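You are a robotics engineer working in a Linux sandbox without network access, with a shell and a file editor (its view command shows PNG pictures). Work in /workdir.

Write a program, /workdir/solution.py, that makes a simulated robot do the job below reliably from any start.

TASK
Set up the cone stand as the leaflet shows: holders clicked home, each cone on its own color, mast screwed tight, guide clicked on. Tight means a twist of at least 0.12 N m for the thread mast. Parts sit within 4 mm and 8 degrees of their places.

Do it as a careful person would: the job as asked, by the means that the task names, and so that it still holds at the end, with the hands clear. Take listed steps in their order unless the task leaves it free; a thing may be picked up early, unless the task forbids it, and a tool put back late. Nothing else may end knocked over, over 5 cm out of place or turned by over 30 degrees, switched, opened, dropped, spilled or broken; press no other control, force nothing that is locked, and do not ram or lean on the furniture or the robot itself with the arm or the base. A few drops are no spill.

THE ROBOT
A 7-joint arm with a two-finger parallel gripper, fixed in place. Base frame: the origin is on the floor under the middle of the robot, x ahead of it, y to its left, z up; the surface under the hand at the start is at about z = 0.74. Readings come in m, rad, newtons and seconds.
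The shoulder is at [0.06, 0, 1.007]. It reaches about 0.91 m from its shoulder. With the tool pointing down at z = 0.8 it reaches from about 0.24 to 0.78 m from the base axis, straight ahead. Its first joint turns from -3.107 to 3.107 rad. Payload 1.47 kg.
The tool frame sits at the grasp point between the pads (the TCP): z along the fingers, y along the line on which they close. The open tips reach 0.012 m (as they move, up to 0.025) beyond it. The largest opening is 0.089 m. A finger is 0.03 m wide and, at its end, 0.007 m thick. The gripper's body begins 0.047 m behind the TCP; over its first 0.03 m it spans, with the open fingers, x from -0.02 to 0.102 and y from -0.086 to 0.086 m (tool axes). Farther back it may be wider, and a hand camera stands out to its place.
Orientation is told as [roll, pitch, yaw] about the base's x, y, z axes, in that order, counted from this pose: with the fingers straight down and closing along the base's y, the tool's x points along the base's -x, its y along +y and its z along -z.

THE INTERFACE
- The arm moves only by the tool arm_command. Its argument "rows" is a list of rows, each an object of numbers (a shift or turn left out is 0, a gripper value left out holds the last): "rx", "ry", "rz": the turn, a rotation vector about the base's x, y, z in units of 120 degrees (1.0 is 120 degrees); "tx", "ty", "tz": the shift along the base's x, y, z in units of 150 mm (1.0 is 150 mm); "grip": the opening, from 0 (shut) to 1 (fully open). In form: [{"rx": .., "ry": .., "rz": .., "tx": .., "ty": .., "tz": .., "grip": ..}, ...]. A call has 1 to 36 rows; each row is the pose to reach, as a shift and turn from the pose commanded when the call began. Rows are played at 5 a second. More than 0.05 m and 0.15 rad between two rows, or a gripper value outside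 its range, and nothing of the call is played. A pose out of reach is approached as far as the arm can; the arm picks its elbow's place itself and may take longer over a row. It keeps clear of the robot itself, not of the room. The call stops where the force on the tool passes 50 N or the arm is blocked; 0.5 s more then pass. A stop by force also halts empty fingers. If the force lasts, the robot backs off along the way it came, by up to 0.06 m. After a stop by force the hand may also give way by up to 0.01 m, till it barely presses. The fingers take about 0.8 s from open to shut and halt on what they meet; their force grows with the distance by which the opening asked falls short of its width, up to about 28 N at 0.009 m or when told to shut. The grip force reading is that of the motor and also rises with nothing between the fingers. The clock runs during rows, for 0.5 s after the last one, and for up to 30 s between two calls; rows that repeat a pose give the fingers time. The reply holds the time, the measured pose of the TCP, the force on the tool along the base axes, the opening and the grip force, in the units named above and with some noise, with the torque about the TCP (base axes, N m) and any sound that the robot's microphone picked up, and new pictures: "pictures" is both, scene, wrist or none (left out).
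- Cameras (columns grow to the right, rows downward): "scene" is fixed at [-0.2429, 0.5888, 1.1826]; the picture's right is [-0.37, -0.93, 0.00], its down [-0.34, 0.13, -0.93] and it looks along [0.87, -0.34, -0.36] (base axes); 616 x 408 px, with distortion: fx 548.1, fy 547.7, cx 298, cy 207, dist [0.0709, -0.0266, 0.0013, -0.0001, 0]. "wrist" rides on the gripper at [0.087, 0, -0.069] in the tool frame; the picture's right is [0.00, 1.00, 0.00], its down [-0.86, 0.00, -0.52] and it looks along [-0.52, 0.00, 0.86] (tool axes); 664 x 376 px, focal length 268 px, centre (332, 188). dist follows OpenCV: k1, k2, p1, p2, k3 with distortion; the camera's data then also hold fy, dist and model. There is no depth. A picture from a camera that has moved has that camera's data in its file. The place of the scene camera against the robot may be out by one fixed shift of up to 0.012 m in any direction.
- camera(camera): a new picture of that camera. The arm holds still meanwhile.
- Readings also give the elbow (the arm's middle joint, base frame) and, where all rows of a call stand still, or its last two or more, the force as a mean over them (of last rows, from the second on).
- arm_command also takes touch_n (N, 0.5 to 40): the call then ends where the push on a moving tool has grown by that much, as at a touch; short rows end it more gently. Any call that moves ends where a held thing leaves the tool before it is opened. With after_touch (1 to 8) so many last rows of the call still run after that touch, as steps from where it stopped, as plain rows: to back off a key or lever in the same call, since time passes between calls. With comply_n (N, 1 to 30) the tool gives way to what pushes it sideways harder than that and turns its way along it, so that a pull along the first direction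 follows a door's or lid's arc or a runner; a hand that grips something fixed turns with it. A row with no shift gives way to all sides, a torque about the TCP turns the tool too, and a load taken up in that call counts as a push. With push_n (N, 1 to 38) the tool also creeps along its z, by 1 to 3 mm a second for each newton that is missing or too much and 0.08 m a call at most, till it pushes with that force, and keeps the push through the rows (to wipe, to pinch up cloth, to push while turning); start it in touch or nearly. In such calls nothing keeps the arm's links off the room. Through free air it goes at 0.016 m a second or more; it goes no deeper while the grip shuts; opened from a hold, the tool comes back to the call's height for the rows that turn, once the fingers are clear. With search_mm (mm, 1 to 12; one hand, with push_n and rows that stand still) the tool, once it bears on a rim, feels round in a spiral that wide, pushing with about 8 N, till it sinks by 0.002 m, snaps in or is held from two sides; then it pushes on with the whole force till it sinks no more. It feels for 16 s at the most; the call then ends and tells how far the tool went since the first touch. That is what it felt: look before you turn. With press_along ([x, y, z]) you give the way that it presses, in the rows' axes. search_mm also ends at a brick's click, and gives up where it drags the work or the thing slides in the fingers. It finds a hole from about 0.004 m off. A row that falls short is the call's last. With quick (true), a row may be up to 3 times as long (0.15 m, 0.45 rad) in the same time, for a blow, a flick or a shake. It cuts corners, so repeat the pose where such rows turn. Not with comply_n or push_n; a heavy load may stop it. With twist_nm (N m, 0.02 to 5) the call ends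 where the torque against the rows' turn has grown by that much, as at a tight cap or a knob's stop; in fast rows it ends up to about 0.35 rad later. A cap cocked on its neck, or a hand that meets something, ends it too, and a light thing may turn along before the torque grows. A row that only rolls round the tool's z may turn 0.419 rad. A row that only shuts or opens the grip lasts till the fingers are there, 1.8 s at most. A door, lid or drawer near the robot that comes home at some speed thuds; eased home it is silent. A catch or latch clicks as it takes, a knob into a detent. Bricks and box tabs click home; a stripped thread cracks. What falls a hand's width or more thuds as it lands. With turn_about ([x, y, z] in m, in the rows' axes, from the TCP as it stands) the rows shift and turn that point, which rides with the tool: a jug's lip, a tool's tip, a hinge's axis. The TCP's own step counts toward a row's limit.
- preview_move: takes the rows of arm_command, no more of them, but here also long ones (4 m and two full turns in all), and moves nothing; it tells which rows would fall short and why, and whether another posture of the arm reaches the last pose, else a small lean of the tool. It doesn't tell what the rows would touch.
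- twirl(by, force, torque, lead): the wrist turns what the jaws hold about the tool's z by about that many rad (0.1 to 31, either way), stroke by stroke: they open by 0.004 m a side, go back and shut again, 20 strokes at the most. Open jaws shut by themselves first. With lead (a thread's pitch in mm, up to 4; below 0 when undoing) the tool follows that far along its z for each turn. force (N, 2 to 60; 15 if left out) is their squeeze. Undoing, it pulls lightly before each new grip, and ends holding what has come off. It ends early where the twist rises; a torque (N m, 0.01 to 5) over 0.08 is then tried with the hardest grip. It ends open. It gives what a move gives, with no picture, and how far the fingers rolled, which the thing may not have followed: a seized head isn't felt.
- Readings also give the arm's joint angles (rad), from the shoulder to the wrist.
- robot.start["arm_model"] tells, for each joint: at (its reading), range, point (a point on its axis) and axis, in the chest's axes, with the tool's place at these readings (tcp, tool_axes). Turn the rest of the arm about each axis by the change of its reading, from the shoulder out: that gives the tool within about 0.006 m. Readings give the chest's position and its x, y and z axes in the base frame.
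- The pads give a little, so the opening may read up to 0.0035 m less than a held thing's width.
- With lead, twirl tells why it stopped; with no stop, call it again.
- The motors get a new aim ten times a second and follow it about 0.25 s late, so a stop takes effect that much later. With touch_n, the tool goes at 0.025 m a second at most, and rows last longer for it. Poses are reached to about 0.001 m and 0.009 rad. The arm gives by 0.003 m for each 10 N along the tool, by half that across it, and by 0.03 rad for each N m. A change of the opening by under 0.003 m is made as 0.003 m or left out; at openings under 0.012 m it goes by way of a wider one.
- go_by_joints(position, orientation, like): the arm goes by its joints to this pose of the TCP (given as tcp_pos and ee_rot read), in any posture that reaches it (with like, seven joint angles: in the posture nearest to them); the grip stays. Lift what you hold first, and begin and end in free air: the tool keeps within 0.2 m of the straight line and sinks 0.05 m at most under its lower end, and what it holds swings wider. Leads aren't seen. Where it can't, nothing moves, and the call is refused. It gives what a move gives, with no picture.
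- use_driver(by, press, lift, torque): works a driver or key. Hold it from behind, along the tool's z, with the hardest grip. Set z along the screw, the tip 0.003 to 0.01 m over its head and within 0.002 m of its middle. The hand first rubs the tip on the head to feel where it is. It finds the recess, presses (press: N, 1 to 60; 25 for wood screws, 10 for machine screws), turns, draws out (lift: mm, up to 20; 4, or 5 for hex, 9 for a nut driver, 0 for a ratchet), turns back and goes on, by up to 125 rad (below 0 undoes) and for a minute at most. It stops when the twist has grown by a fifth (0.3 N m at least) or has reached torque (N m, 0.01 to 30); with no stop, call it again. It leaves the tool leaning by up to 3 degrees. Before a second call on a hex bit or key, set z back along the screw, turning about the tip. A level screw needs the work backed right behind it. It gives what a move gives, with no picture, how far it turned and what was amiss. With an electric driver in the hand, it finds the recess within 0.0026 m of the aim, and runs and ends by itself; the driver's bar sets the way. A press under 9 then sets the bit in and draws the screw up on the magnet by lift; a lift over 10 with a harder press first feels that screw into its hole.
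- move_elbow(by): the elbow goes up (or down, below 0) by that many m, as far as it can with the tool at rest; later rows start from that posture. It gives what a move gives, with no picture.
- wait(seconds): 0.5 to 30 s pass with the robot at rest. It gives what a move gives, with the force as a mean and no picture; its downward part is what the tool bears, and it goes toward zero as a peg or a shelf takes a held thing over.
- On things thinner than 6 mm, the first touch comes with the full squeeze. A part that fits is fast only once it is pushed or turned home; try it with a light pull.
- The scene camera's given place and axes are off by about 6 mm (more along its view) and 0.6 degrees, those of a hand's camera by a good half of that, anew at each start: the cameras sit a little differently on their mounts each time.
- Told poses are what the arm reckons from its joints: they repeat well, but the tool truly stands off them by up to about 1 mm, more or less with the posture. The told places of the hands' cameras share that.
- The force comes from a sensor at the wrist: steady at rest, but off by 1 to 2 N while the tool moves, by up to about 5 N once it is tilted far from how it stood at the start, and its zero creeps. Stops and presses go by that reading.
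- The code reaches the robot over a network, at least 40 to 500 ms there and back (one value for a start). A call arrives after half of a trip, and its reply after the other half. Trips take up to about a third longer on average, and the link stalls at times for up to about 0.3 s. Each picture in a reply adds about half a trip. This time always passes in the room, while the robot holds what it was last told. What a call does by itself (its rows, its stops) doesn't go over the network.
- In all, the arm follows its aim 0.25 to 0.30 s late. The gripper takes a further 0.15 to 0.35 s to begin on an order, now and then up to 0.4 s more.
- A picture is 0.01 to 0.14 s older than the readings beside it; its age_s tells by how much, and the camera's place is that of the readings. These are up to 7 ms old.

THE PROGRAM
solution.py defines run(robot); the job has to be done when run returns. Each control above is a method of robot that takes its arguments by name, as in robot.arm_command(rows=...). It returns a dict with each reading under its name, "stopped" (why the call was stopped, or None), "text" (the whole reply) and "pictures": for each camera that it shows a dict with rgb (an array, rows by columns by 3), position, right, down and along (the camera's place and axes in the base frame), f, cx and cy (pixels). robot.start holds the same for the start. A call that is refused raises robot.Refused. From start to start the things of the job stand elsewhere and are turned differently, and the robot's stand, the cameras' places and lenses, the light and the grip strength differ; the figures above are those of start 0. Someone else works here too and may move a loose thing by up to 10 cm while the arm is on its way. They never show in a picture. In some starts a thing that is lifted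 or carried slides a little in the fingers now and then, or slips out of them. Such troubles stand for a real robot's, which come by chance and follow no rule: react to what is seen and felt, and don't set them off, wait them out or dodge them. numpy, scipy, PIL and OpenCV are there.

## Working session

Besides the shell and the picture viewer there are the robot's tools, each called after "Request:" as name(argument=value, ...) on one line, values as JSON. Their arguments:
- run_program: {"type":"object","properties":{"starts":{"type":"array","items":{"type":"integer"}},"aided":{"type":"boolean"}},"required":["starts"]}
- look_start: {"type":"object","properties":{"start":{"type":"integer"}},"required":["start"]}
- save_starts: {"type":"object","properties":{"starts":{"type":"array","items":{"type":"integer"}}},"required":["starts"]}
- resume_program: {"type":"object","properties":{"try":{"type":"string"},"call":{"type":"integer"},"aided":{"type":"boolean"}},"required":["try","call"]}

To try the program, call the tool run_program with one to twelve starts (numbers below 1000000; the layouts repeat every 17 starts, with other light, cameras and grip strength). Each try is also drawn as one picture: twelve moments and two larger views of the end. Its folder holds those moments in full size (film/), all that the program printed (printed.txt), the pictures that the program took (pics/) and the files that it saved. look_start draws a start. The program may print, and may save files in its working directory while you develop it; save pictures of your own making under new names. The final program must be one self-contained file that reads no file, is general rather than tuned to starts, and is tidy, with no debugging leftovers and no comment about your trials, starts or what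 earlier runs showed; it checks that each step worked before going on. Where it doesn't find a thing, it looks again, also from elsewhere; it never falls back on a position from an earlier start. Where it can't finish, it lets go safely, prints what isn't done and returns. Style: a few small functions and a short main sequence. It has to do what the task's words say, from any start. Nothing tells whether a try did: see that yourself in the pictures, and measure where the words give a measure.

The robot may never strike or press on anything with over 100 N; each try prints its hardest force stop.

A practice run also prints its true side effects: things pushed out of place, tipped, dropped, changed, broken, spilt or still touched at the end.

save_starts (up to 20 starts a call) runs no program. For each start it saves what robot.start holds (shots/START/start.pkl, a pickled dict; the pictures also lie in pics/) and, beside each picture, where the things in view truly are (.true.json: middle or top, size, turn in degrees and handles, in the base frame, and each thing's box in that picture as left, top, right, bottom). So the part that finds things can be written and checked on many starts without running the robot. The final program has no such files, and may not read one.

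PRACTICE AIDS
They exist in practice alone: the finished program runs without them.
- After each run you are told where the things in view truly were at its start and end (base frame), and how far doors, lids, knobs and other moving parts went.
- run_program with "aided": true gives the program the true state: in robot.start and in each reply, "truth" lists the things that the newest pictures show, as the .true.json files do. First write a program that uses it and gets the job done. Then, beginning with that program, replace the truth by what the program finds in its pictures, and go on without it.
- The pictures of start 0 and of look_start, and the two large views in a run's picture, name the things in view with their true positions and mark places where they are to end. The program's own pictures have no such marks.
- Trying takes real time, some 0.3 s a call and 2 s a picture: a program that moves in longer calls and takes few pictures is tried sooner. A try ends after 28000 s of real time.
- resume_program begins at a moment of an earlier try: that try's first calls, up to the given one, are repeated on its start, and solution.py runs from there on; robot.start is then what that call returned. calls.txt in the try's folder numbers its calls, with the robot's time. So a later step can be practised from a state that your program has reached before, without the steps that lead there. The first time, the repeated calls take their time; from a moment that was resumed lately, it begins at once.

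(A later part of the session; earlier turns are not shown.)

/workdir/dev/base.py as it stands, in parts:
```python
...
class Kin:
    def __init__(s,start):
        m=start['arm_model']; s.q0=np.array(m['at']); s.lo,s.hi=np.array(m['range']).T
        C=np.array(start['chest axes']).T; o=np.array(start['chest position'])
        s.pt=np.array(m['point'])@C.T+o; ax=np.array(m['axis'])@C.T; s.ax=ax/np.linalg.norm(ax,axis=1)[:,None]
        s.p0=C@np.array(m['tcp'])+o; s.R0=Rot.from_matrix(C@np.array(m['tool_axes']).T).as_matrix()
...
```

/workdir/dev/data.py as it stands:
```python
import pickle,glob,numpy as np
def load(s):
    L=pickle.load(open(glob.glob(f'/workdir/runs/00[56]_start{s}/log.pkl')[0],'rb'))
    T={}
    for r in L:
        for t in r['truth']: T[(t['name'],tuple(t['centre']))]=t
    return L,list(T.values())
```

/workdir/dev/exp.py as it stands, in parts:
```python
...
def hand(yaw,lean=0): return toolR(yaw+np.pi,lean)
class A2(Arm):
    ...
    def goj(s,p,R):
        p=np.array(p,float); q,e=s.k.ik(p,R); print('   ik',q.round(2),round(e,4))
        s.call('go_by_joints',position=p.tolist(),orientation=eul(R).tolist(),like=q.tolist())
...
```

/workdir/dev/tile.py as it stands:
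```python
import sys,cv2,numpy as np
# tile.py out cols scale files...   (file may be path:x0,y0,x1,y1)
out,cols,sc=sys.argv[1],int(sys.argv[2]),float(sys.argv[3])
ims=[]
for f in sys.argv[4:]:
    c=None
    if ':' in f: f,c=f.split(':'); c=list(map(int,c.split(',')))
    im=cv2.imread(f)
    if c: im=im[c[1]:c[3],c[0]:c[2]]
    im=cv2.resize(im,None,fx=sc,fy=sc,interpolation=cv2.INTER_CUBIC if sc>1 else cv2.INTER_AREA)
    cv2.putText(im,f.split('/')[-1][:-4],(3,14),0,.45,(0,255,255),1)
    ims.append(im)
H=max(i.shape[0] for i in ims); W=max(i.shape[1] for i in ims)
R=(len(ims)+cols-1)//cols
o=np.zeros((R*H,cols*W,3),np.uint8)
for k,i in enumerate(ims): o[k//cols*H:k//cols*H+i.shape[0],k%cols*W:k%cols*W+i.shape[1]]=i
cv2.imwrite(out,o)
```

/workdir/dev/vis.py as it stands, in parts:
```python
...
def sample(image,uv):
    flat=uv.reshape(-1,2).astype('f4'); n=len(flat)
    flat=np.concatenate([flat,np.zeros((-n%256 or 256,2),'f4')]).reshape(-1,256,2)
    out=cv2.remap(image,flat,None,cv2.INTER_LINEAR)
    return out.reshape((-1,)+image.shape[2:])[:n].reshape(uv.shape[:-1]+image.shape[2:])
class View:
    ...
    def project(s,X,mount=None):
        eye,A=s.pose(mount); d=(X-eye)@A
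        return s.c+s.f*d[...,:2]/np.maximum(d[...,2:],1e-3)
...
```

View /workdir/dev/t.png

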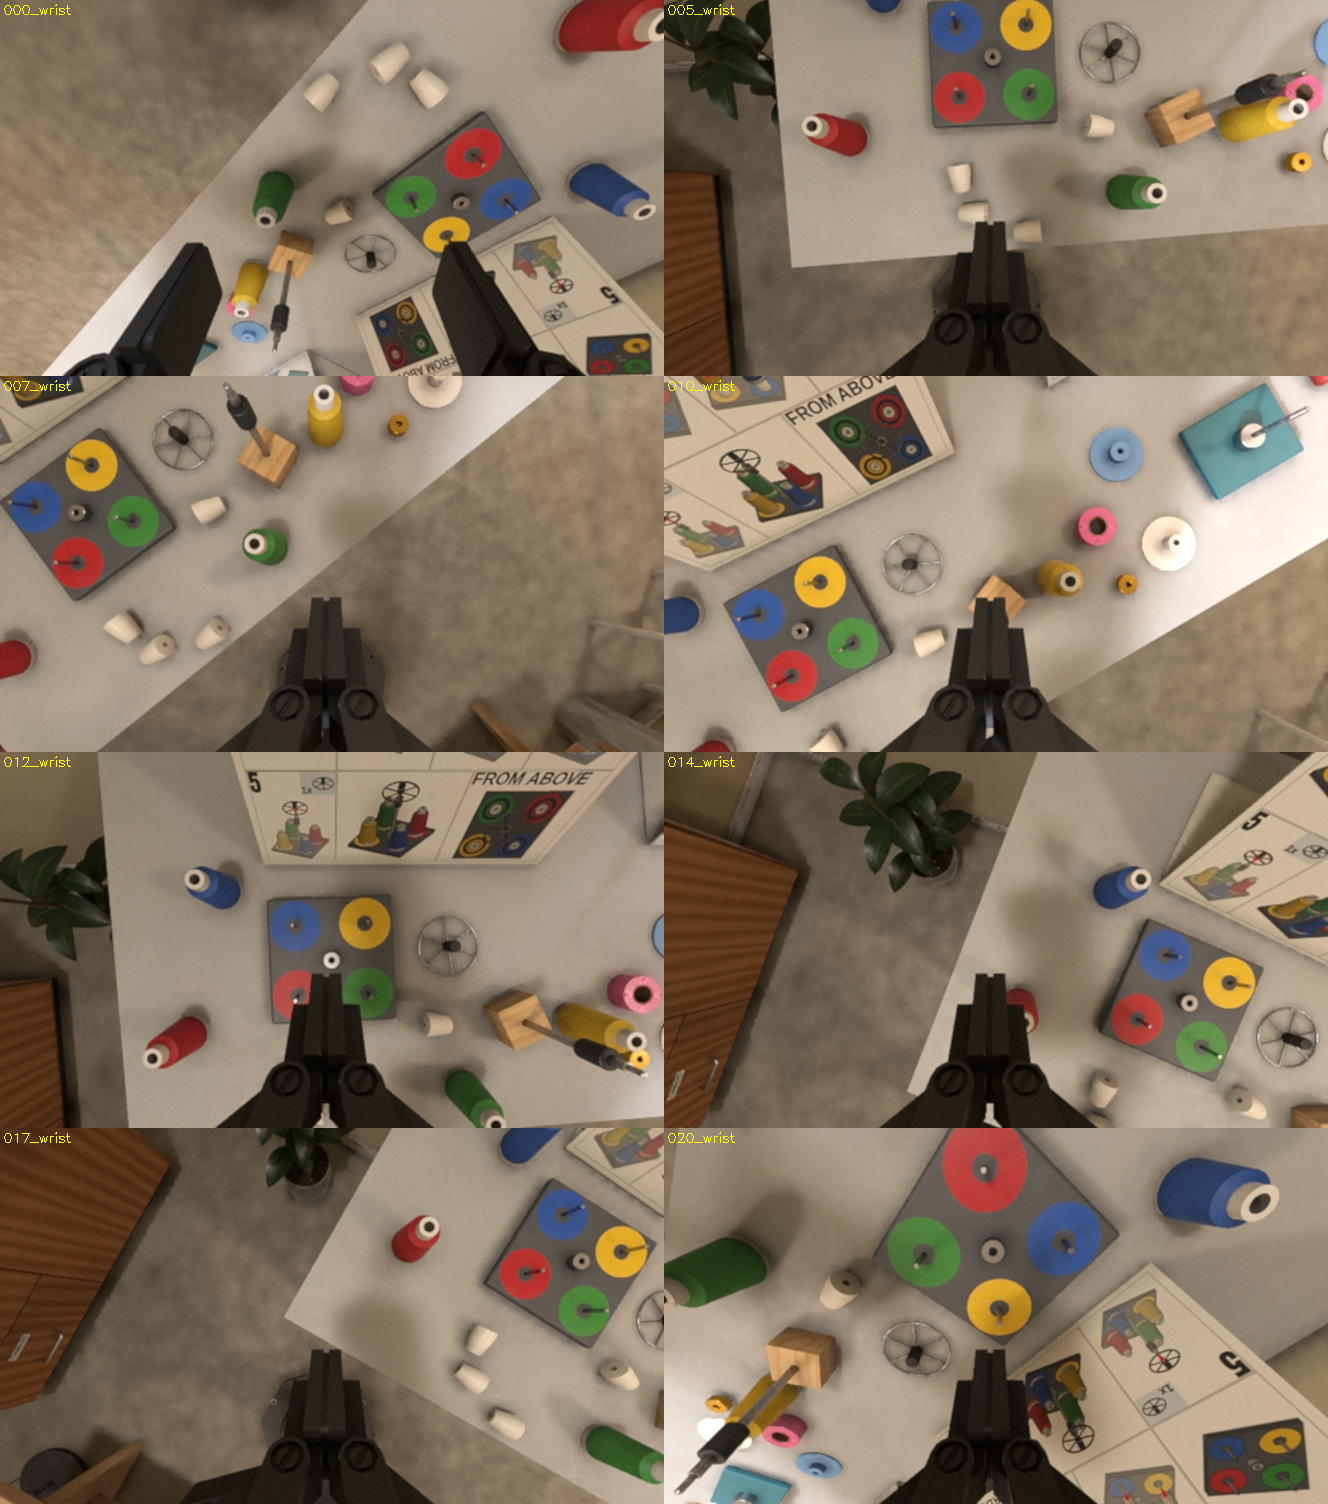

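```bash
cd /workdir; cat dev/lay.py; python3 dev/lay.py; ls -la dev/*.png; python3 -c "
import sys; sys.path.insert(0,'dev')
from data import *
L,T=load(0)
for t in T: print({k:t[k] for k in t if k not in ('box',)})
"
```

```text
import json
for s in range(17):
    T={}
    for c in ('scene','wrist'):
        for t in json.load(open(f'shots/{s}/pics/000_{c}.true.json'))['things']:
            T[(t['name'],tuple(t['centre']))]=t
    print('==',s)
    for k,t in sorted(T.items()):
        print('  ',t['name'],t['centre'],t['size'],t['yaw'],t['tilt'], 'r=%.2f'%((t['centre'][0]-.06)**2+t['centre'][1]**2)**.5)
== 0
   blue serger cone [0.519, 0.617, 0.787] [0.055, 0.055, 0.094] 47.0 0 r=0.77
   cone holder [0.356, 0.299, 0.755] [0.033, 0.033, 0.04] 129.0 100 r=0.42
   cone holder [0.384, 0.348, 0.755] [0.033, 0.033, 0.04] -132.0 100 r=0.48
   cone holder [0.388, 0.219, 0.755] [0.033, 0.033, 0.04] 137.0 100 r=0.39
   cone holder [0.577, 0.239, 0.755] [0.033, 0.033, 0.04] -55.0 100 r=0.57
   cone stand base [0.548, 0.424, 0.765] [0.19, 0.19, 0.051] 133.0 0 r=0.65
   green serger cone [0.529, 0.145, 0.787] [0.055, 0.055, 0.094] 119.0 0 r=0.49
   mast block [0.66, 0.158, 0.76] [0.06, 0.06, 0.04] -24.0 0 r=0.62
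   red serger cone [0.32, 0.515, 0.787] [0.055, 0.055, 0.094] 33.0 0 r=0.58
   thread guide [0.681, 0.299, 0.754] [0.097, 0.097, 0.029] -131.0 0 r=0.69
   thread mast [0.66, 0.158, 0.835] [0.022, 0.022, 0.179] -114.0 0 r=0.62
   yellow serger cone [0.717, 0.081, 0.787] [0.055, 0.055, 0.094] 8.0 0 r=0.66
== 1
   blue serger cone [0.349, 0.322, 0.787] [0.055, 0.055, 0.094] -151.0 0 r=0.43
   cone holder [0.41, 0.529, 0.755] [0.033, 0.033, 0.04] -168.0 100 r=0.63
   cone holder [0.44, 0.112, 0.755] [0.033, 0.033, 0.04] -63.0 100 r=0.40
   cone holder [0.57, 0.478, 0.755] [0.033, 0.033, 0.04] 107.0 100 r=0.70
   cone holder [0.653, 0.335, 0.755] [0.033, 0.033, 0.04] 39.0 100 r=0.68
   cone stand base [0.53, 0.233, 0.765] [0.19, 0.19, 0.051] -45.0 0 r=0.52
   green serger cone [0.626, 0.041, 0.787] [0.055, 0.055, 0.094] 143.0 0 r=0.57
   leaflet [0.772, 0.492, 0.873] [0.42, 0.193, 0.265] -49.0 0 r=0.87
   red serger cone [0.419, 0.379, 0.787] [0.055, 0.055, 0.094] -50.0 0 r=0.52
   thread guide [0.751, 0.209, 0.754] [0.097, 0.097, 0.029] -142.0 0 r=0.72
   thread mast [0.77, 0.054, 0.835] [0.022, 0.022, 0.179] -160.0 0 r=0.71
   yellow serger cone [0.368, 0.183, 0.787] [0.055, 0.055, 0.094] -171.0 0 r=0.36
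== 2
   blue serger cone [0.383, 0.471, 0.787] [0.055, 0.055, 0.094] -128.0 0 r=0.57
   cone holder [0.224, 0.337, 0.755] [0.033, 0.033, 0.04] -115.0 100 r=0.37
   cone holder [0.242, 0.214, 0.755] [0.033, 0.033, 0.04] -111.0 100 r=0.28
   cone holder [0.397, 0.095, 0.755] [0.033, 0.033, 0.04] 102.0 100 r=0.35
   cone holder [0.767, 0.079, 0.755] [0.033, 0.033, 0.04] 104.0 100 r=0.71
   cone stand base [0.424, 0.269, 0.765] [0.19, 0.19, 0.051] -45.0 0 r=0.45
   green serger cone [0.626, -0.04, 0.787] [0.055, 0.055, 0.094] -82.0 0 r=0.57
   mast block [0.588, 0.185, 0.76] [0.06, 0.06, 0.04] -12.0 0 r=0.56
   red serger cone [0.158, 0.418, 0.787] [0.055, 0.055, 0.094] -164.0 0 r=0.43
   satin ribbon roll [0.735, -0.028, 0.752] [0.056, 0.056, 0.025] -135.0 0 r=0.68
   thread guide [0.644, 0.302, 0.754] [0.097, 0.097, 0.029] 138.0 0 r=0.66
   thread mast [0.588, 0.185, 0.835] [0.022, 0.022, 0.179] -102.0 0 r=0.56
   thumb nut [0.665, -0.099, 0.747] [0.03, 0.03, 0.015] -135.0 0 r=0.61
   yellow serger cone [0.505, 0.086, 0.787] [0.055, 0.055, 0.094] 84.0 0 r=0.45
== 3
   blue serger cone [0.384, 0.352, 0.787] [0.055, 0.055, 0.094] 109.0 0 r=0.48
   cone holder [0.279, 0.269, 0.755] [0.033, 0.033, 0.04] -140.0 100 r=0.35
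   cone holder [0.553, 0.283, 0.755] [0.033, 0.033, 0.04] 34.0 100 r=0.57
   cone holder [0.675, 0.222, 0.755] [0.033, 0.033, 0.04] 88.0 100 r=0.65
   cone holder [0.766, -0.006, 0.755] [0.033, 0.033, 0.04] -125.0 100 r=0.71
   cone stand base [0.477, 0.14, 0.765] [0.19, 0.19, 0.051] -46.0 0 r=0.44
   green serger cone [0.591, -0.072, 0.787] [0.055, 0.055, 0.094] 111.0 0 r=0.54
   red serger cone [0.337, 0.439, 0.787] [0.055, 0.055, 0.094] -70.0 0 r=0.52
   thread guide [0.737, 0.116, 0.754] [0.097, 0.097, 0.029] -142.0 0 r=0.69
   thread mast [0.848, 0.061, 0.835] [0.022, 0.022, 0.179] -106.0 0 r=0.79
   thumb nut [0.771, -0.205, 0.747] [0.03, 0.03, 0.015] -135.0 0 r=0.74
   yellow serger cone [0.675, -0.035, 0.787] [0.055, 0.055, 0.094] -55.0 0 r=0.62
== 4
   blue serger cone [0.305, 0.486, 0.787] [0.055, 0.055, 0.094] 161.0 0 r=0.54
   cone holder [0.47, 0.532, 0.755] [0.033, 0.033, 0.04] 165.0 100 r=0.67
   cone holder [0.478, 0.44, 0.755] [0.033, 0.033, 0.04] 124.0 100 r=0.61
   cone holder [0.53, 0.122, 0.755] [0.033, 0.033, 0.04] -61.0 100 r=0.49
   cone holder [0.621, -0.063, 0.755] [0.033, 0.033, 0.04] 3.0 100 r=0.56
   cone stand base [0.422, 0.264, 0.765] [0.19, 0.19, 0.051] -60.0 0 r=0.45
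   green serger cone [0.581, 0.039, 0.787] [0.055, 0.055, 0.094] -152.0 0 r=0.52
   red serger cone [0.581, 0.406, 0.787] [0.055, 0.055, 0.094] 153.0 0 r=0.66
   thread guide [0.68, 0.294, 0.754] [0.097, 0.097, 0.029] 94.0 0 r=0.69
   thread mast [0.723, 0.119, 0.835] [0.022, 0.022, 0.179] -138.0 0 r=0.67
   yellow serger cone [0.606, 0.184, 0.787] [0.055, 0.055, 0.094] -116.0 0 r=0.58
== 5
   blue serger cone [0.455, 0.357, 0.787] [0.055, 0.055, 0.094] 41.0 0 r=0.53
   cone holder [0.342, 0.274, 0.755] [0.033, 0.033, 0.04] 73.0 100 r=0.39
   cone holder [0.404, 0.098, 0.755] [0.033, 0.033, 0.04] -33.0 100 r=0.36
   cone holder [0.457, 0.046, 0.755] [0.033, 0.033, 0.04] 83.0 100 r=0.40
   cone holder [0.649, 0.082, 0.755] [0.033, 0.033, 0.04] -126.0 100 r=0.59
   cone stand base [0.495, 0.198, 0.765] [0.19, 0.19, 0.051] -45.0 0 r=0.48
   green serger cone [0.555, -0.002, 0.787] [0.055, 0.055, 0.094] 142.0 0 r=0.50
   mast block [0.755, 0.051, 0.76] [0.06, 0.06, 0.04] -74.0 0 r=0.70
   red serger cone [0.28, 0.353, 0.787] [0.055, 0.055, 0.094] 24.0 0 r=0.42
   thread guide [0.694, 0.267, 0.754] [0.097, 0.097, 0.029] -138.0 0 r=0.69
   thread mast [0.755, 0.051, 0.835] [0.022, 0.022, 0.179] -164.0 0 r=0.70
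   thumb nut [0.735, -0.17, 0.747] [0.03, 0.03, 0.015] -135.0 0 r=0.70
   yellow serger cone [0.533, 0.386, 0.787] [0.055, 0.055, 0.094] 140.0 0 r=0.61
== 6
   blue serger cone [0.403, 0.423, 0.787] [0.055, 0.055, 0.094] 140.0 0 r=0.54
   cone holder [0.295, 0.434, 0.755] [0.033, 0.033, 0.04] 166.0 100 r=0.49
   cone holder [0.431, 0.518, 0.755] [0.033, 0.033, 0.04] -113.0 100 r=0.64
   cone holder [0.511, 0.432, 0.755] [0.033, 0.033, 0.04] 42.0 100 r=0.62
   cone holder [0.735, 0.002, 0.755] [0.033, 0.033, 0.04] 114.0 100 r=0.68
   cone stand base [0.619, 0.322, 0.765] [0.19, 0.19, 0.051] -43.0 0 r=0.65
   green serger cone [0.518, 0.195, 0.787] [0.055, 0.055, 0.094] -2.0 0 r=0.50
   red serger cone [0.638, 0.53, 0.787] [0.055, 0.055, 0.094] 60.0 0 r=0.78
   thread guide [0.699, 0.112, 0.754] [0.097, 0.097, 0.029] 163.0 0 r=0.65
   thread mast [0.816, 0.266, 0.835] [0.022, 0.022, 0.179] -167.0 0 r=0.80
   yellow serger cone [0.448, 0.265, 0.787] [0.055, 0.055, 0.094] -12.0 0 r=0.47
== 7
   blue serger cone [0.321, 0.488, 0.787] [0.055, 0.055, 0.094] 122.0 0 r=0.55
   cone holder [0.175, 0.521, 0.755] [0.033, 0.033, 0.04] 63.0 100 r=0.53
   cone holder [0.373, 0.215, 0.755] [0.033, 0.033, 0.04] 116.0 100 r=0.38
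   cone holder [0.417, 0.586, 0.755] [0.033, 0.033, 0.04] -86.0 100 r=0.69
   cone holder [0.619, 0.411, 0.755] [0.033, 0.033, 0.04] -74.0 100 r=0.69
   cone stand base [0.462, 0.365, 0.765] [0.19, 0.19, 0.051] 135.0 0 r=0.54
   green serger cone [0.545, 0.206, 0.787] [0.055, 0.055, 0.094] 1.0 0 r=0.53
   mast block [0.678, 0.191, 0.76] [0.06, 0.06, 0.04] -48.0 0 r=0.65
   red serger cone [0.26, 0.55, 0.787] [0.055, 0.055, 0.094] -172.0 0 r=0.59
   satin ribbon roll [0.735, 0.043, 0.752] [0.056, 0.056, 0.025] -135.0 0 r=0.68
   thread guide [0.616, 0.107, 0.754] [0.097, 0.097, 0.029] -125.0 0 r=0.57
   thread mast [0.678, 0.191, 0.835] [0.022, 0.022, 0.179] -138.0 0 r=0.65
   thumb nut [0.665, -0.028, 0.747] [0.03, 0.03, 0.015] -135.0 0 r=0.61
   white reel flange [0.742, -0.078, 0.751] [0.084, 0.084, 0.022] -135.0 0 r=0.69
   yellow serger cone [0.795, 0.22, 0.787] [0.055, 0.055, 0.094] 27.0 0 r=0.77
== 8
   blue serger cone [0.423, 0.512, 0.787] [0.055, 0.055, 0.094] 75.0 0 r=0.63
   cone holder [0.304, 0.321, 0.755] [0.033, 0.033, 0.04] -164.0 100 r=0.40
   cone holder [0.391, 0.162, 0.755] [0.033, 0.033, 0.04] -134.0 100 r=0.37
   cone holder [0.468, 0.427, 0.755] [0.033, 0.033, 0.04] 136.0 100 r=0.59
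   cone holder [0.605, 0.128, 0.755] [0.033, 0.033, 0.04] 151.0 100 r=0.56
   cone stand base [0.516, 0.245, 0.765] [0.19, 0.19, 0.051] -139.0 0 r=0.52
   green serger cone [0.607, -0.01, 0.787] [0.055, 0.055, 0.094] 3.0 0 r=0.55
   red serger cone [0.386, 0.382, 0.787] [0.055, 0.055, 0.094] 39.0 0 r=0.50
   thread guide [0.74, 0.177, 0.754] [0.097, 0.097, 0.029] -143.0 0 r=0.70
   thread mast [0.796, 0.06, 0.835] [0.022, 0.022, 0.179] -138.0 0 r=0.74
   yellow serger cone [0.671, 0.056, 0.787] [0.055, 0.055, 0.094] -68.0 0 r=0.61
== 9
   blue serger cone [0.202, 0.489, 0.787] [0.055, 0.055, 0.094] -45.0 0 r=0.51
   cone holder [0.24, 0.35, 0.755] [0.033, 0.033, 0.04] 101.0 100 r=0.39
   cone holder [0.463, 0.551, 0.755] [0.033, 0.033, 0.04] -72.0 100 r=0.68
   cone holder [0.58, 0.446, 0.755] [0.033, 0.033, 0.04] -93.0 100 r=0.69
   cone holder [0.675, 0.05, 0.755] [0.033, 0.033, 0.04] 65.0 100 r=0.62
   cone stand base [0.413, 0.383, 0.765] [0.19, 0.19, 0.051] -140.0 0 r=0.52
   green serger cone [0.743, 0.106, 0.787] [0.055, 0.055, 0.094] 167.0 0 r=0.69
   leaflet [0.676, 0.576, 0.873] [0.42, 0.193, 0.265] -40.0 0 r=0.84
   red serger cone [0.338, 0.566, 0.787] [0.055, 0.055, 0.094] -21.0 0 r=0.63
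   thread guide [0.589, 0.181, 0.754] [0.097, 0.097, 0.029] -86.0 0 r=0.56
   thread mast [0.703, 0.245, 0.835] [0.022, 0.022, 0.179] -122.0 0 r=0.69
   yellow serger cone [0.373, 0.185, 0.787] [0.055, 0.055, 0.094] -60.0 0 r=0.36
== 10
   blue serger cone [0.53, 0.137, 0.787] [0.055, 0.055, 0.094] -105.0 0 r=0.49
   cone holder [0.358, 0.27, 0.755] [0.033, 0.033, 0.04] 128.0 100 r=0.40
   cone holder [0.411, 0.496, 0.755] [0.033, 0.033, 0.04] 51.0 100 r=0.61
   cone holder [0.511, 0.539, 0.755] [0.033, 0.033, 0.04] 111.0 100 r=0.70
   cone holder [0.607, 0.019, 0.755] [0.033, 0.033, 0.04] -130.0 100 r=0.55
   cone stand base [0.596, 0.294, 0.765] [0.19, 0.19, 0.051] 138.0 0 r=0.61
   green serger cone [0.811, 0.215, 0.787] [0.055, 0.055, 0.094] -133.0 0 r=0.78
   red serger cone [0.467, 0.444, 0.787] [0.055, 0.055, 0.094] 75.0 0 r=0.60
   thread guide [0.754, -0.01, 0.754] [0.097, 0.097, 0.029] 38.0 0 r=0.69
   thread mast [0.849, 0.115, 0.835] [0.022, 0.022, 0.179] -148.0 0 r=0.80
   yellow serger cone [0.645, 0.112, 0.787] [0.055, 0.055, 0.094] -19.0 0 r=0.60
== 11
   blue serger cone [0.521, 0.407, 0.787] [0.055, 0.055, 0.094] 142.0 0 r=0.61
   cone holder [0.208, 0.265, 0.755] [0.033, 0.033, 0.04] -150.0 100 r=0.30
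   cone holder [0.252, 0.501, 0.755] [0.033, 0.033, 0.04] 135.0 100 r=0.54
   cone holder [0.329, 0.616, 0.755] [0.033, 0.033, 0.04] -35.0 100 r=0.67
   cone holder [0.358, 0.152, 0.755] [0.033, 0.033, 0.04] 3.0 100 r=0.33
   cone stand base [0.345, 0.343, 0.765] [0.19, 0.19, 0.051] -49.0 0 r=0.45
   green serger cone [0.748, 0.3, 0.787] [0.055, 0.055, 0.094] 113.0 0 r=0.75
   leaflet [0.6, 0.598, 0.873] [0.42, 0.193, 0.265] -54.0 0 r=0.81
   mast block [0.578, 0.161, 0.76] [0.06, 0.06, 0.04] -22.0 0 r=0.54
   red serger cone [0.173, 0.552, 0.787] [0.055, 0.055, 0.094] 99.0 0 r=0.56
   thread guide [0.589, 0.338, 0.754] [0.097, 0.097, 0.029] -136.0 0 r=0.63
   thread mast [0.578, 0.161, 0.835] [0.022, 0.022, 0.179] -112.0 0 r=0.54
   yellow serger cone [0.425, 0.191, 0.787] [0.055, 0.055, 0.094] -133.0 0 r=0.41
== 12
   blue serger cone [0.395, 0.533, 0.787] [0.055, 0.055, 0.094] 101.0 0 r=0.63
   cone holder [0.348, 0.437, 0.755] [0.033, 0.033, 0.04] 78.0 100 r=0.52
   cone holder [0.377, 0.158, 0.755] [0.033, 0.033, 0.04] -161.0 100 r=0.35
   cone holder [0.443, 0.376, 0.755] [0.033, 0.033, 0.04] -159.0 100 r=0.54
   cone holder [0.669, 0.302, 0.755] [0.033, 0.033, 0.04] 18.0 100 r=0.68
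   cone stand base [0.506, 0.239, 0.765] [0.19, 0.19, 0.051] -45.0 0 r=0.51
   green serger cone [0.749, 0.034, 0.787] [0.055, 0.055, 0.094] -146.0 0 r=0.69
   red serger cone [0.508, 0.499, 0.787] [0.055, 0.055, 0.094] 145.0 0 r=0.67
   thread guide [0.763, 0.233, 0.754] [0.097, 0.097, 0.029] -131.0 0 r=0.74
   thread mast [0.851, 0.128, 0.835] [0.022, 0.022, 0.179] -110.0 0 r=0.80
   yellow serger cone [0.637, 0.131, 0.787] [0.055, 0.055, 0.094] 110.0 0 r=0.59
== 13
   blue serger cone [0.328, 0.466, 0.787] [0.055, 0.055, 0.094] 73.0 0 r=0.54
   cone holder [0.239, 0.522, 0.755] [0.033, 0.033, 0.04] -22.0 100 r=0.55
   cone holder [0.284, 0.349, 0.755] [0.033, 0.033, 0.04] -29.0 100 r=0.41
   cone holder [0.466, 0.189, 0.755] [0.033, 0.033, 0.04] -22.0 100 r=0.45
   cone holder [0.743, 0.174, 0.755] [0.033, 0.033, 0.04] -22.0 100 r=0.70
   cone stand base [0.51, 0.366, 0.765] [0.19, 0.19, 0.051] -54.0 0 r=0.58
   green serger cone [0.582, 0.075, 0.787] [0.055, 0.055, 0.094] -132.0 0 r=0.53
   red serger cone [0.384, 0.609, 0.787] [0.055, 0.055, 0.094] 147.0 0 r=0.69
   thread guide [0.605, 0.208, 0.754] [0.097, 0.097, 0.029] 140.0 0 r=0.58
   thread mast [0.809, 0.26, 0.835] [0.022, 0.022, 0.179] -157.0 0 r=0.79
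   yellow serger cone [0.701, 0.411, 0.787] [0.055, 0.055, 0.094] -172.0 0 r=0.76
== 14
   blue serger cone [0.36, 0.442, 0.787] [0.055, 0.055, 0.094] -164.0 0 r=0.53
   cone holder [0.262, 0.224, 0.755] [0.033, 0.033, 0.04] -5.0 100 r=0.30
   cone holder [0.339, 0.155, 0.755] [0.033, 0.033, 0.04] -61.0 100 r=0.32
   cone holder [0.466, 0.001, 0.755] [0.033, 0.033, 0.04] -31.0 100 r=0.41
   cone holder [0.598, 0.35, 0.755] [0.033, 0.033, 0.04] -31.0 100 r=0.64
   cone stand base [0.428, 0.262, 0.765] [0.19, 0.19, 0.051] -46.0 0 r=0.45
   green serger cone [0.652, 0.032, 0.787] [0.055, 0.055, 0.094] 149.0 0 r=0.59
   red serger cone [0.184, 0.365, 0.787] [0.055, 0.055, 0.094] -98.0 0 r=0.39
   thread guide [0.683, 0.214, 0.754] [0.097, 0.097, 0.029] -140.0 0 r=0.66
   thread mast [0.602, 0.108, 0.835] [0.022, 0.022, 0.179] -124.0 0 r=0.55
   yellow serger cone [0.746, 0.127, 0.787] [0.055, 0.055, 0.094] 101.0 0 r=0.70
== 15
   blue serger cone [0.263, 0.52, 0.787] [0.055, 0.055, 0.094] -98.0 0 r=0.56
   cone holder [0.198, 0.31, 0.755] [0.033, 0.033, 0.04] -113.0 100 r=0.34
   cone holder [0.211, 0.405, 0.755] [0.033, 0.033, 0.04] 145.0 100 r=0.43
   cone holder [0.516, 0.379, 0.755] [0.033, 0.033, 0.04] 119.0 100 r=0.59
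   cone holder [0.569, 0.045, 0.755] [0.033, 0.033, 0.04] -68.0 100 r=0.51
   cone stand base [0.415, 0.268, 0.765] [0.19, 0.19, 0.051] -48.0 0 r=0.44
   green serger cone [0.594, -0.07, 0.787] [0.055, 0.055, 0.094] -8.0 0 r=0.54
   red serger cone [0.316, 0.426, 0.787] [0.055, 0.055, 0.094] 159.0 0 r=0.50
   thread guide [0.638, 0.229, 0.754] [0.097, 0.097, 0.029] -136.0 0 r=0.62
   thread mast [0.673, 0.128, 0.835] [0.022, 0.022, 0.179] -133.0 0 r=0.63
   yellow serger cone [0.506, 0.134, 0.787] [0.055, 0.055, 0.094] 31.0 0 r=0.47
== 16
   blue serger cone [0.588, 0.334, 0.787] [0.055, 0.055, 0.094] 54.0 0 r=0.62
   cone holder [0.243, 0.28, 0.755] [0.033, 0.033, 0.04] 155.0 100 r=0.33
   cone holder [0.4, 0.301, 0.755] [0.033, 0.033, 0.04] -139.0 100 r=0.45
   cone holder [0.442, 0.471, 0.755] [0.033, 0.033, 0.04] -80.0 100 r=0.61
   cone holder [0.513, 0.007, 0.755] [0.033, 0.033, 0.04] -5.0 100 r=0.45
   cone stand base [0.495, 0.196, 0.765] [0.19, 0.19, 0.051] -47.0 0 r=0.48
   green serger cone [0.611, -0.034, 0.787] [0.055, 0.055, 0.094] -143.0 0 r=0.55
   mast block [0.781, 0.069, 0.76] [0.06, 0.06, 0.04] -40.0 0 r=0.72
   red serger cone [0.226, 0.393, 0.787] [0.055, 0.055, 0.094] -158.0 0 r=0.43
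   satin ribbon roll [0.806, -0.099, 0.752] [0.056, 0.056, 0.025] -135.0 0 r=0.75
   thread guide [0.693, 0.13, 0.754] [0.097, 0.097, 0.029] -144.0 0 r=0.65
   thread mast [0.781, 0.07, 0.835] [0.022, 0.022, 0.179] -130.0 0 r=0.72
   thumb nut [0.735, -0.17, 0.747] [0.03, 0.03, 0.015] -135.0 0 r=0.70
   yellow serger cone [0.732, -0.051, 0.787] [0.055, 0.055, 0.094] 30.0 0 r=0.67
-rw-r--r-- 1 agent agent 2206038 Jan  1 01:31 dev/m0_0.png
-rw-r--r-- 1 agent agent 2142713 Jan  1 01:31 dev/m0_3.png
-rw-r--r-- 1 agent agent 2244835 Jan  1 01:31 dev/m1_0.png
-rw-r--r-- 1 agent agent 2250061 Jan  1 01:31 dev/m1_3.png
-rw-r--r-- 1 agent agent 2163138 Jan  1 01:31 dev/m2_0.png
-rw-r--r-- 1 agent agent 1495564 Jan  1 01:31 dev/m2_3.png
-rw-r--r-- 1 agent agent 2703482 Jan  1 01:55 dev/t.png
-rw-r--r-- 1 agent agent 1097878 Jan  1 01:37 dev/t2.png
{'name': 'cone stand base', 'centre': [0.548, 0.424, 0.765], 'size': [0.19, 0.19, 0.051], 'yaw': 133.0, 'tilt': 0, 'foot_top_z': [0.74, 0.791]}
{'name': 'yellow serger cone', 'centre': [0.717, 0.081, 0.787], 'size': [0.055, 0.055, 0.094], 'yaw': 8.0, 'tilt': 0, 'foot_top_z': [0.74, 0.834]}
{'name': 'green serger cone', 'centre': [0.529, 0.145, 0.787], 'size': [0.055, 0.055, 0.094], 'yaw': 119.0, 'tilt': 0, 'foot_top_z': [0.74, 0.834]}
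{'name': 'red serger cone', 'centre': [0.32, 0.515, 0.787], 'size': [0.055, 0.055, 0.094], 'yaw': 33.0, 'tilt': 0, 'foot_top_z': [0.74, 0.834]}
{'name': 'blue serger cone', 'centre': [0.519, 0.617, 0.787], 'size': [0.055, 0.055, 0.094], 'yaw': 47.0, 'tilt': 0, 'foot_top_z': [0.74, 0.834]}
{'name': 'thread mast', 'centre': [0.66, 0.158, 0.835], 'size': [0.022, 0.022, 0.179], 'yaw': -114.0, 'tilt': 0, 'foot_top_z': [0.746, 0.925]}
{'name': 'thread guide', 'centre': [0.681, 0.299, 0.754], 'size': [0.097, 0.097, 0.029], 'yaw': -131.0, 'tilt': 0, 'foot_top_z': [0.739, 0.768]}
{'name': 'cone holder', 'centre': [0.356, 0.299, 0.755], 'size': [0.033, 0.033, 0.04], 'yaw': 129.0, 'tilt': 100, 'foot_top_z': [0.735, 0.775]}
{'name': 'cone holder', 'centre': [0.384, 0.348, 0.755], 'size': [0.033, 0.033, 0.04], 'yaw': -132.0, 'tilt': 100, 'foot_top_z': [0.735, 0.775]}
{'name': 'cone holder', 'centre': [0.388, 0.219, 0.755], 'size': [0.033, 0.033, 0.04], 'yaw': 137.0, 'tilt': 100, 'foot_top_z': [0.735, 0.775]}
{'name': 'cone holder', 'centre': [0.577, 0.239, 0.755], 'size': [0.033, 0.033, 0.04], 'yaw': -55.0, 'tilt': 100, 'foot_top_z': [0.735, 0.775]}
{'name': 'mast block', 'centre': [0.66, 0.158, 0.76], 'size': [0.06, 0.06, 0.04], 'yaw': -24.0, 'tilt': 0, 'foot_top_z': [0.74, 0.78]}
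{'name': 'thumb nut', 'centre': [0.735, -0.028, 0.747], 'size': [0.03, 0.03, 0.015], 'yaw': -135.0, 'tilt': 0, 'foot_top_z': [0.74, 0.755]}
{'name': 'satin ribbon roll', 'centre': [0.806, 0.043, 0.752], 'size': [0.056, 0.056, 0.025], 'yaw': -135.0, 'tilt': 0, 'foot_top_z': [0.74, 0.765]}
{'name': 'white reel flange', 'centre': [0.813, -0.078, 0.751], 'size': [0.084, 0.084, 0.022], 'yaw': -135.0, 'tilt': 0, 'foot_top_z': [0.74, 0.762]}
{'name': 'leaflet', 'centre': [0.802, 0.5, 0.873], 'size': [0.42, 0.193, 0.265], 'yaw': -50.0, 'tilt': 0, 'foot_top_z': [0.74, 1.005]}
```

```bash
cd /workdir; cat > solution.py <<'E'
import sys; sys.path.insert(0,'/workdir/dev')
from exp import *
def run(robot):
    sys.stdout=open('dbg.txt','w',buffering=1)
    a=A2(robot); print(robot.start['arm_model'])
    az=.6; S=np.array([.06,0,0]); e=np.array([np.cos(az),np.sin(az),0])
    a.goj(S+.5*e+[0,0,1.05],hand(az))
    def pv(poses):
        rows=[]
        for p,R in poses:
            t=(p-a.p)/.15; r=Rot.from_matrix(R@a.R.T).as_rotvec()/np.radians(120)
            rows.append(dict(zip('tx ty tz rx ry rz'.split(),map(float,np.r_[t,r]))))
        return robot.preview_move(rows=rows)
    first=True
    for r in (.3,.36,.42,.48,.54,.62,.7):
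        for y in (0,30,60,90,120):
            P=S+r*e
            o=pv([(P+[0,0,.9],hand(az+D(y))),(P+[0,0,.88],hand(az+D(y),D(60))),(P+[0,0,.765],hand(az+D(y),D(60)))])
            if first: print(o); first=False
            print(r,y,o['text'].replace('\n',' | ')[:330])
    for y in (140,150,160,170):
      for r in (.3,.5,.7):
        for l in (0,-20):
            P=S+r*e
            o=pv([(P+[0,0,.9],hand(az+D(y/2))),(P+[0,0,.88],hand(az+D(y),D(l))),(P+[0,0,.765],hand(az+D(y),D(l)))])
            print(r,y,l,o['text'].replace('\n',' | ')[:230])
E
python3 - <<'E'
import pickle,numpy as np,json
for s in range(17):
    st=pickle.load(open(f'/workdir/shots/{s}/start.pkl','rb')); p=st['tcp_pos']
    b=[t for t in json.load(open(f'/workdir/shots/{s}/pics/000_scene.true.json'))['things'] if t['name']=='cone stand base'][0]['centre']
    print(s,np.round(p,2),round(np.degrees(np.arctan2(p[1],p[0]-.06))),round(np.degrees(np.arctan2(b[1],b[0]-.06))),st['ee_rot'],st['joint angles'][2],st['joint angles'][6],np.round(st['chest position'],3))
E
```

```text
0 [0.4  0.23 1.04] 33 41 [0.0, 0.0, 0.0] -0.237 -2.508 [-0.     0.     1.007]
1 [0.46 0.26 1.03] 33 26 [0.0, 0.002, 0.0] 0.054 -2.562 [-0.    -0.     1.007]
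2 [0.46 0.09 1.08] 13 36 [0.0, 0.0, -0.001] -1.012 -2.482 [0.    0.    1.007]
3 [ 0.46 -0.05  1.02] -7 19 [0.002, 0.002, 0.002] 1.096 2.353 [0.    0.    1.007]
4 [0.23 0.45 1.09] 69 36 [0.0, 0.0, 0.002] 0.033 -1.932 [-0.     0.     1.007]
5 [ 0.46 -0.05  1.05] -7 24 [0.0, 0.002, 0.0] 1.052 2.414 [0.    0.    1.007]
6 [0.31 0.31 1.04] 51 30 [0.0, 0.001, 0.0] 0.017 -2.258 [0.    0.    1.007]
7 [ 0.49 -0.01  1.02] -2 42 [0.0, -0.002, 0.002] -1.159 -2.648 [-0.    -0.     1.007]
8 [0.47 0.07 1.09] 10 28 [0.0, 0.0, 0.0] -1.063 -2.548 [-0.    -0.     1.007]
9 [0.4  0.35 1.08] 45 47 [0.0, 0.0, 0.0] 0.028 -2.347 [0.    0.    1.007]
10 [0.25 0.41 1.  ] 65 29 [0.0, 0.0, 0.0] 0.012 -2.005 [0.    0.    1.007]
11 [0.42 0.33 1.04] 42 50 [0.0, -0.002, 0.002] 0.033 -2.402 [ 0.    -0.     1.007]
12 [0.41 0.34 1.08] 44 28 [-0.002, -0.002, 0.003] 0.03 -2.37 [-0.    -0.     1.007]
13 [0.42 0.33 1.08] 43 39 [0.002, -0.002, 0.0] 0.031 -2.388 [-0.     0.     1.007]
14 [0.26 0.45 1.02] 66 35 [-0.002, -0.002, 0.0] 0.009 -1.993 [-0.     0.     1.007]
15 [0.2  0.46 1.06] 72 37 [0.0, 0.0, 0.0] 0.021 -1.878 [-0.     0.     1.007]
16 [0.5  0.   1.05] 0 24 [-0.002, 0.0, 0.0] -1.187 -2.653 [-0.    -0.     1.007]
```

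Request:
run_program(starts=[1])

```text
start 1: the program ran to its end; ended at 14 s after 60 calls; force stops 0; side effects: none; picture: runs/012_start1/film.png
truly, at the start (base frame, m): cone stand base middle [0.53, 0.233, 0.765], turned -45.0 degrees; yellow serger cone middle [0.368, 0.183, 0.787], turned -171.0 degrees; green serger cone middle [0.626, 0.041, 0.787], turned 143.0 degrees; red serger cone middle [0.419, 0.379, 0.787], turned -50.0 degrees; blue serger cone middle [0.349, 0.322, 0.787], turned -151.0 degrees; thread mast middle [0.77, 0.054, 0.835], turned -160.0 degrees; thread guide middle [0.751, 0.209, 0.754], turned -142.0 degrees; cone holder middle [0.653, 0.335, 0.755], turned 39.0 degrees; cone holder middle [0.57, 0.478, 0.755], turned 107.0 degrees; cone holder middle [0.41, 0.529, 0.755], turned -168.0 degrees; cone holder middle [0.44, 0.112, 0.755], turned -63.0 degrees; leaflet middle [0.772, 0.492, 0.873], turned -49.0 degrees
truly, at the end (base frame, m): cone stand base middle [0.53, 0.233, 0.765], turned -45.0 degrees; yellow serger cone middle [0.368, 0.183, 0.787], turned -171.0 degrees; green serger cone middle [0.626, 0.041, 0.787], turned 143.0 degrees; red serger cone middle [0.419, 0.379, 0.787], turned -50.0 degrees; blue serger cone middle [0.349, 0.322, 0.787], turned -151.0 degrees; thread mast middle [0.77, 0.054, 0.835], turned -160.0 degrees; thread guide middle [0.751, 0.209, 0.754], turned -142.0 degrees; cone holder middle [0.653, 0.335, 0.755], turned 39.0 degrees; cone holder middle [0.57, 0.478, 0.755], turned 107.0 degrees; cone holder middle [0.41, 0.529, 0.755], turned -168.0 degrees; cone holder middle [0.44, 0.112, 0.755], turned -63.0 degrees; leaflet middle [0.772, 0.492, 0.873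], turned -49.0 degrees
```

```bash
cd /workdir; cut -c1-1500 runs/012_start1/dbg.txt | head -5; tail -n +6 runs/012_start1/dbg.txt | cut -c1-260
```

```text
{'at': [0.52604, 0.01536, 0.05376, 1.85459, -0.0007, 1.27287, -2.56162], 'range': [[-3.05433, 3.05433], [-2.02458, 2.05949], [-3.05433, 3.05433], [-0.05236, 3.15905], [-3.05433, 3.05433], [-1.65806, 3.10669], [-3.05433, 3.05433]], 'point': [[0.06, 0.0, 0.0], [0.06, 0.0, 0.0], [0.0639, 0.0023, 0.293], [0.1078, 0.031, 0.2922], [0.4007, 0.2229, 0.2653], [0.4007, 0.2229, 0.2653], [0.4642, 0.2645, 0.1682]], 'axis': [[0.0, 0.0, 1.0], [-0.5021, 0.8648, 0.0], [0.0133, 0.0077, 0.9999], [-0.5479, 0.8365, 0.0008], [0.7993, 0.5238, -0.2947], [-0.5481, 0.8364, 0.0002], [-0.0011, -0.0005, -1.0]], 'slides': [False, False, False, False, False, False, False], 'tcp': [0.464, 0.2644, 0.0184], 'tool_axes': [[-1.0, 0.0, 0.0011], [0.0, 1.0, -0.0005], [-0.0011, -0.0005, -1.0]]}
   ik [ 0.6   0.07 -0.    1.72 -0.    1.35  0.  ] 0.0001
1 go_by_joints {} 3.7 [0.4728, 0.2823, 1.0501] F [0.5, 0.3, 0.3] M [-0.04, 0.07, 0.0] w 0.0888 0.1 []
{'stopped': None, 'text': 'would fall short: row 2, 3 (row 2: joint 4 at its end (1 is at the shoulder); short by 0.01 m and 0.541 rad; no clear posture reaches the last pose from here; it does with the tool turned by [0.209, 0.157, 0.454] rad about the base axes)', 'would fall short': 'row 2, 3 (row 2: joint 4 at its end (1 is at the shoulder); short by 0.01 m and 0.541 rad; no clear posture reaches the last pose from here; it does with the tool turned by [0.209, 0.157, 0.454] rad about the base axes)', 'pictures': {}}
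0.3 0 would fall short: row 2, 3 (row 2: joint 4 at its end (1 is at the shoulder); short by 0.01 m and 0.541 rad; no clear posture reaches the last pose from here; it does with the tool turned by [0.209, 0.157, 0.454] rad about the base axes)
0.3 30 would fall short: row 2 (row 2: the arm would meet the robot's body; short by 0.006 m and 0.314 rad; another posture of the arm reaches the last pose)
0.3 60 every row is in reach
0.3 90 every row is in reach
0.3 120 every row is in reach
0.36 0 would fall short: row 3 (row 3: joint 5 at its end (1 is at the shoulder); short by 0.053 m and 0.0 rad; another posture of the arm reaches the last pose)
0.36 30 every row is in reach
0.36 60 every row is in reach
0.36 90 every row is in reach
0.36 120 every row is in reach
0.42 0 every row is in reach
0.42 30 every row is in reach
0.42 60 every row is in reach
0.42 90 every row is in reach
0.42 120 every row is in reach
0.48 0 every row is in reach
0.48 30 every row is in reach
0.48 60 every row is in reach
0.48 90 every row is in reach
0.48 120 every row is in reach
0.54 0 every row is in reach
0.54 30 every row is in reach
0.54 60 every row is in reach
0.54 90 every row is in reach
0.54 120 every row is in reach
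0.62 0 every row is in reach
0.62 30 every row is in reach
0.62 60 every row is in reach
0.62 90 every row is in reach
0.62 120 would fall short: row 2, 3 (row 2: the arm is stretched; short by 0.006 m and 0.384 rad; no clear posture reaches the last pose from here; it does with the tool turned by [0.227, -0.105, -0.454] rad about the base axes)
0.7 0 every row is in reach
0.7 30 every row is in reach
0.7 60 every row is in reach
0.7 90 would fall short: row 2, 3 (row 2: the arm is stretched; short by 0.003 m and 0.105 rad; no clear posture reaches the last pose from here; it does with the tool turned by [0.157, -0.209, -0.454] rad about the base axes)
0.7 120 would fall short: row 2, 3 (row 2: the arm is stretched; short by 0.018 m and 1.117 rad; no clear posture reaches the last pose from here)
0.3 140 0 every row is in reach
0.3 140 -20 every row is in reach
0.5 140 0 every row is in reach
0.5 140 -20 every row is in reach
0.7 140 0 every row is in reach
0.7 140 -20 every row is in reach
0.3 150 0 every row is in reach
0.3 150 -20 every row is in reach
0.5 150 0 every row is in reach
0.5 150 -20 every row is in reach
0.7 150 0 every row is in reach
0.7 150 -20 every row is in reach
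0.3 160 0 every row is in reach
0.3 160 -20 every row is in reach
0.5 160 0 every row is in reach
0.5 160 -20 every row is in reach
0.7 160 0 every row is in reach
0.7 160 -20 every row is in reach
0.3 170 0 every row is in reach
0.3 170 -20 every row is in reach
0.5 170 0 every row is in reach
0.5 170 -20 every row is in reach
0.7 170 0 every row is in reach
0.7 170 -20 every row is in reach
```

```bash
cd /workdir; cat > dev/col.py <<'E'
import sys; sys.path.insert(0,'dev')
from vis import *; from data import *
np.set_printoptions(precision=2,suppress=True,linewidth=170)
M=pickle.load(open('dev/mounts.pkl','rb'))
S={}
for s in range(17):
    L,T=load(s); V=[View(r['pictures']['wrist'],M[s][-6:]) for r in L[1:]]
    for v in V:
        hsv=cv2.cvtColor(v.rgb/255,cv2.COLOR_RGB2HSV)
        for t in T:
            n=t['name']; c=np.array(t['centre'])
            if n=='thread mast': c[2]=.881
            if n=='thread guide': c[2]=.76
            if n=='mast block': c+=[.012,.012,0]
            if n=='cone stand base': c+=[0,.07,-.008] ; n='plate?'
            if 'serger' in n: c[2]=.775
            uv=v.project(c[None])
            if sample(v.free,uv)[0]<1: continue
            S.setdefault(n,[]).append(hsv[int(uv[0,1]),int(uv[0,0])])
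            if n=='cone holder':
                uv=v.project(c[None]+[.028,.028,-.015])
                if sample(v.free,uv)[0]==1: S.setdefault('table',[]).append(hsv[int(uv[0,1]),int(uv[0,0])])
for n,a in S.items():
    a=np.array(a); 
    a[:,0]=(a[:,0]+60)%360-60
    print(n,len(a),*[np.percentile(a[:,i],[3,15,50,85,97]) for i in range(3)])
E
python3 dev/col.py; ls runs/009_start1/pics runs/008_start1/pics | tr '\n' ' '
```

```text
plate? 156 [ 18.95  24.32  38.57  98.31 107.51] [0.06 0.09 0.15 0.26 0.56] [0.15 0.2  0.28 0.39 0.52]
yellow serger cone 109 [34.85 39.27 40.97 42.88 45.  ] [0.23 0.75 0.84 0.86 0.9 ] [0.29 0.41 0.49 0.62 0.81]
green serger cone 97 [ 32.51  97.64 104.05 109.63 115.87] [0.14 0.49 0.58 0.61 0.65] [0.2  0.23 0.31 0.43 0.63]
red serger cone 93 [-0.34  0.76  1.7   4.08 34.48] [0.31 0.7  0.75 0.77 0.79] [0.26 0.33 0.39 0.51 0.76]
thread mast 56 [-25.83  18.84  30.45  38.53  48.35] [0.02 0.06 0.17 0.25 0.38] [0.1  0.11 0.15 0.18 0.33]
thread guide 126 [22.15 26.22 32.86 41.89 47.56] [0.08 0.14 0.19 0.23 0.27] [0.1  0.14 0.19 0.24 0.28]
cone holder 413 [28.18 31.12 34.09 37.76 41.88] [0.16 0.2  0.24 0.29 0.35] [0.45 0.57 0.73 0.87 0.97]
table 404 [28.21 32.03 35.67 40.31 46.51] [0.12 0.17 0.2  0.24 0.31] [0.29 0.42 0.58 0.65 0.73]
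mast block 85 [28.93 29.91 31.55 33.4  34.59] [0.4  0.49 0.53 0.55 0.58] [0.32 0.47 0.66 0.76 0.83]
thumb nut 96 [31.75 35.53 38.54 42.19 48.23] [0.44 0.61 0.74 0.85 0.94] [0.2  0.29 0.5  0.72 0.98]
satin ribbon roll 87 [-24.56 -18.4   -0.8   29.2   36.91] [0.12 0.19 0.47 0.52 0.54] [0.09 0.22 0.63 0.79 0.86]
white reel flange 52 [ -8.88  15.34  31.41 169.33 290.13] [0.01 0.02 0.05 0.13 0.19] [0.54 0.71 0.82 0.95 0.99]
leaflet 44 [29.26 33.11 35.01 38.5  43.15] [0.16 0.21 0.24 0.28 0.39] [0.35 0.45 0.65 0.74 0.84]
blue serger cone 105 [ 28.31 217.15 219.7  221.59 222.76] [0.2  0.49 0.53 0.57 0.59] [0.19 0.24 0.3  0.41 0.51]
blue reel flange 41 [ 67.35 207.4  210.29 212.95 214.57] [0.27 0.32 0.4  0.46 0.58] [0.14 0.32 0.57 0.74 0.81]
runs/008_start1/pics: 000_scene.json 000_scene.png 000_wrist.json 000_wrist.png 004_wrist.json 004_wrist.png 005_wrist.json 005_wrist.png 006_scene.json 006_scene.png 006_wrist.json 006_wrist.png 007_wrist.json 007_wrist.png 008_scene.json 008_scene.png 009_scene.json 009_scene.png 009_wrist.json 009_wrist.png 010_scene.json 010_scene.png 012_scene.json 012_scene.png 012_wrist.json 012_wrist.png 013_scene.json 013_scene.png 014_scene.json 014_scene.png 014_wrist.json 014_wrist.png 015_scene.json 015_scene.png 017_wrist.json 017_wrist.png 020_wrist.json 020_wrist.png 024_scene.json 024_scene.png 024_wrist.json 024_wrist.png 025_scene.json 025_scene.png 025_wrist.json 025_wrist.png 026_scene.json 026_scene.png 029_scene.json 029_scene.png 029_wrist.json 029_wrist.png 030_scene.json 030_scene.png 031_scene.json 031_scene.png  runs/009_start1/pics: 034_scene.json 034_scene.png 034_wrist.json 034_wrist.png 037_wrist.json 037_wrist.png 040_wrist.json 040_wrist.png 041_wrist.json 041_wrist.png 043_scene.json 043_scene.png 045_wrist.json 045_wrist.png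 046_wrist.json 046_wrist.png 048_scene.json 048_scene.png 050_wrist.json 050_wrist.png 051_scene.json 051_scene.png 053_wrist.json 053_wrist.png 054_wrist.json 054_wrist.png 056_wrist.json 056_wrist.png 057_scene.json 057_scene.png 058_scene.json 058_scene.png 058_wrist.json 058_wrist.png 059_scene.json 059_scene.png 062_scene.json 062_scene.png 062_wrist.json 062_wrist.png 063_scene.json 063_scene.png 064_scene.json 064_scene.png 064_wrist.json 064_wrist.png 065_scene.json 065_scene.png 066_wrist.json 066_wrist.png 067_scene.json 067_scene.png 069_scene.json 069_scene.png 069_wrist.json 069_wrist.png 070_scene.json 070_scene.png 071_wrist.json 071_wrist.png 074_wrist.json 074_wrist.png 075_scene.json 075_scene.png 077_scene.json 077_scene.png 079_scene.json 079_scene.png 081_scene.json 081_scene.png 083_scene.json 083_scene.png 083_wrist.json 083_wrist.png 084_scene.json 084_scene.png 
```

```bash
cd /workdir; P=runs/009_start1/pics; python3 dev/tile.py dev/t.png 3 1.5 $P/053_wrist.png:180,30,480,376 $P/056_wrist.png:180,30,480,376 $P/058_wrist.png:180,30,480,376 $P/040_wrist.png:180,30,480,376 runs/008_start1/pics/024_wrist.png:180,30,480,376 runs/008_start1/pics/007_wrist.png:180,30,480,376
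```

```text
(no output)
```

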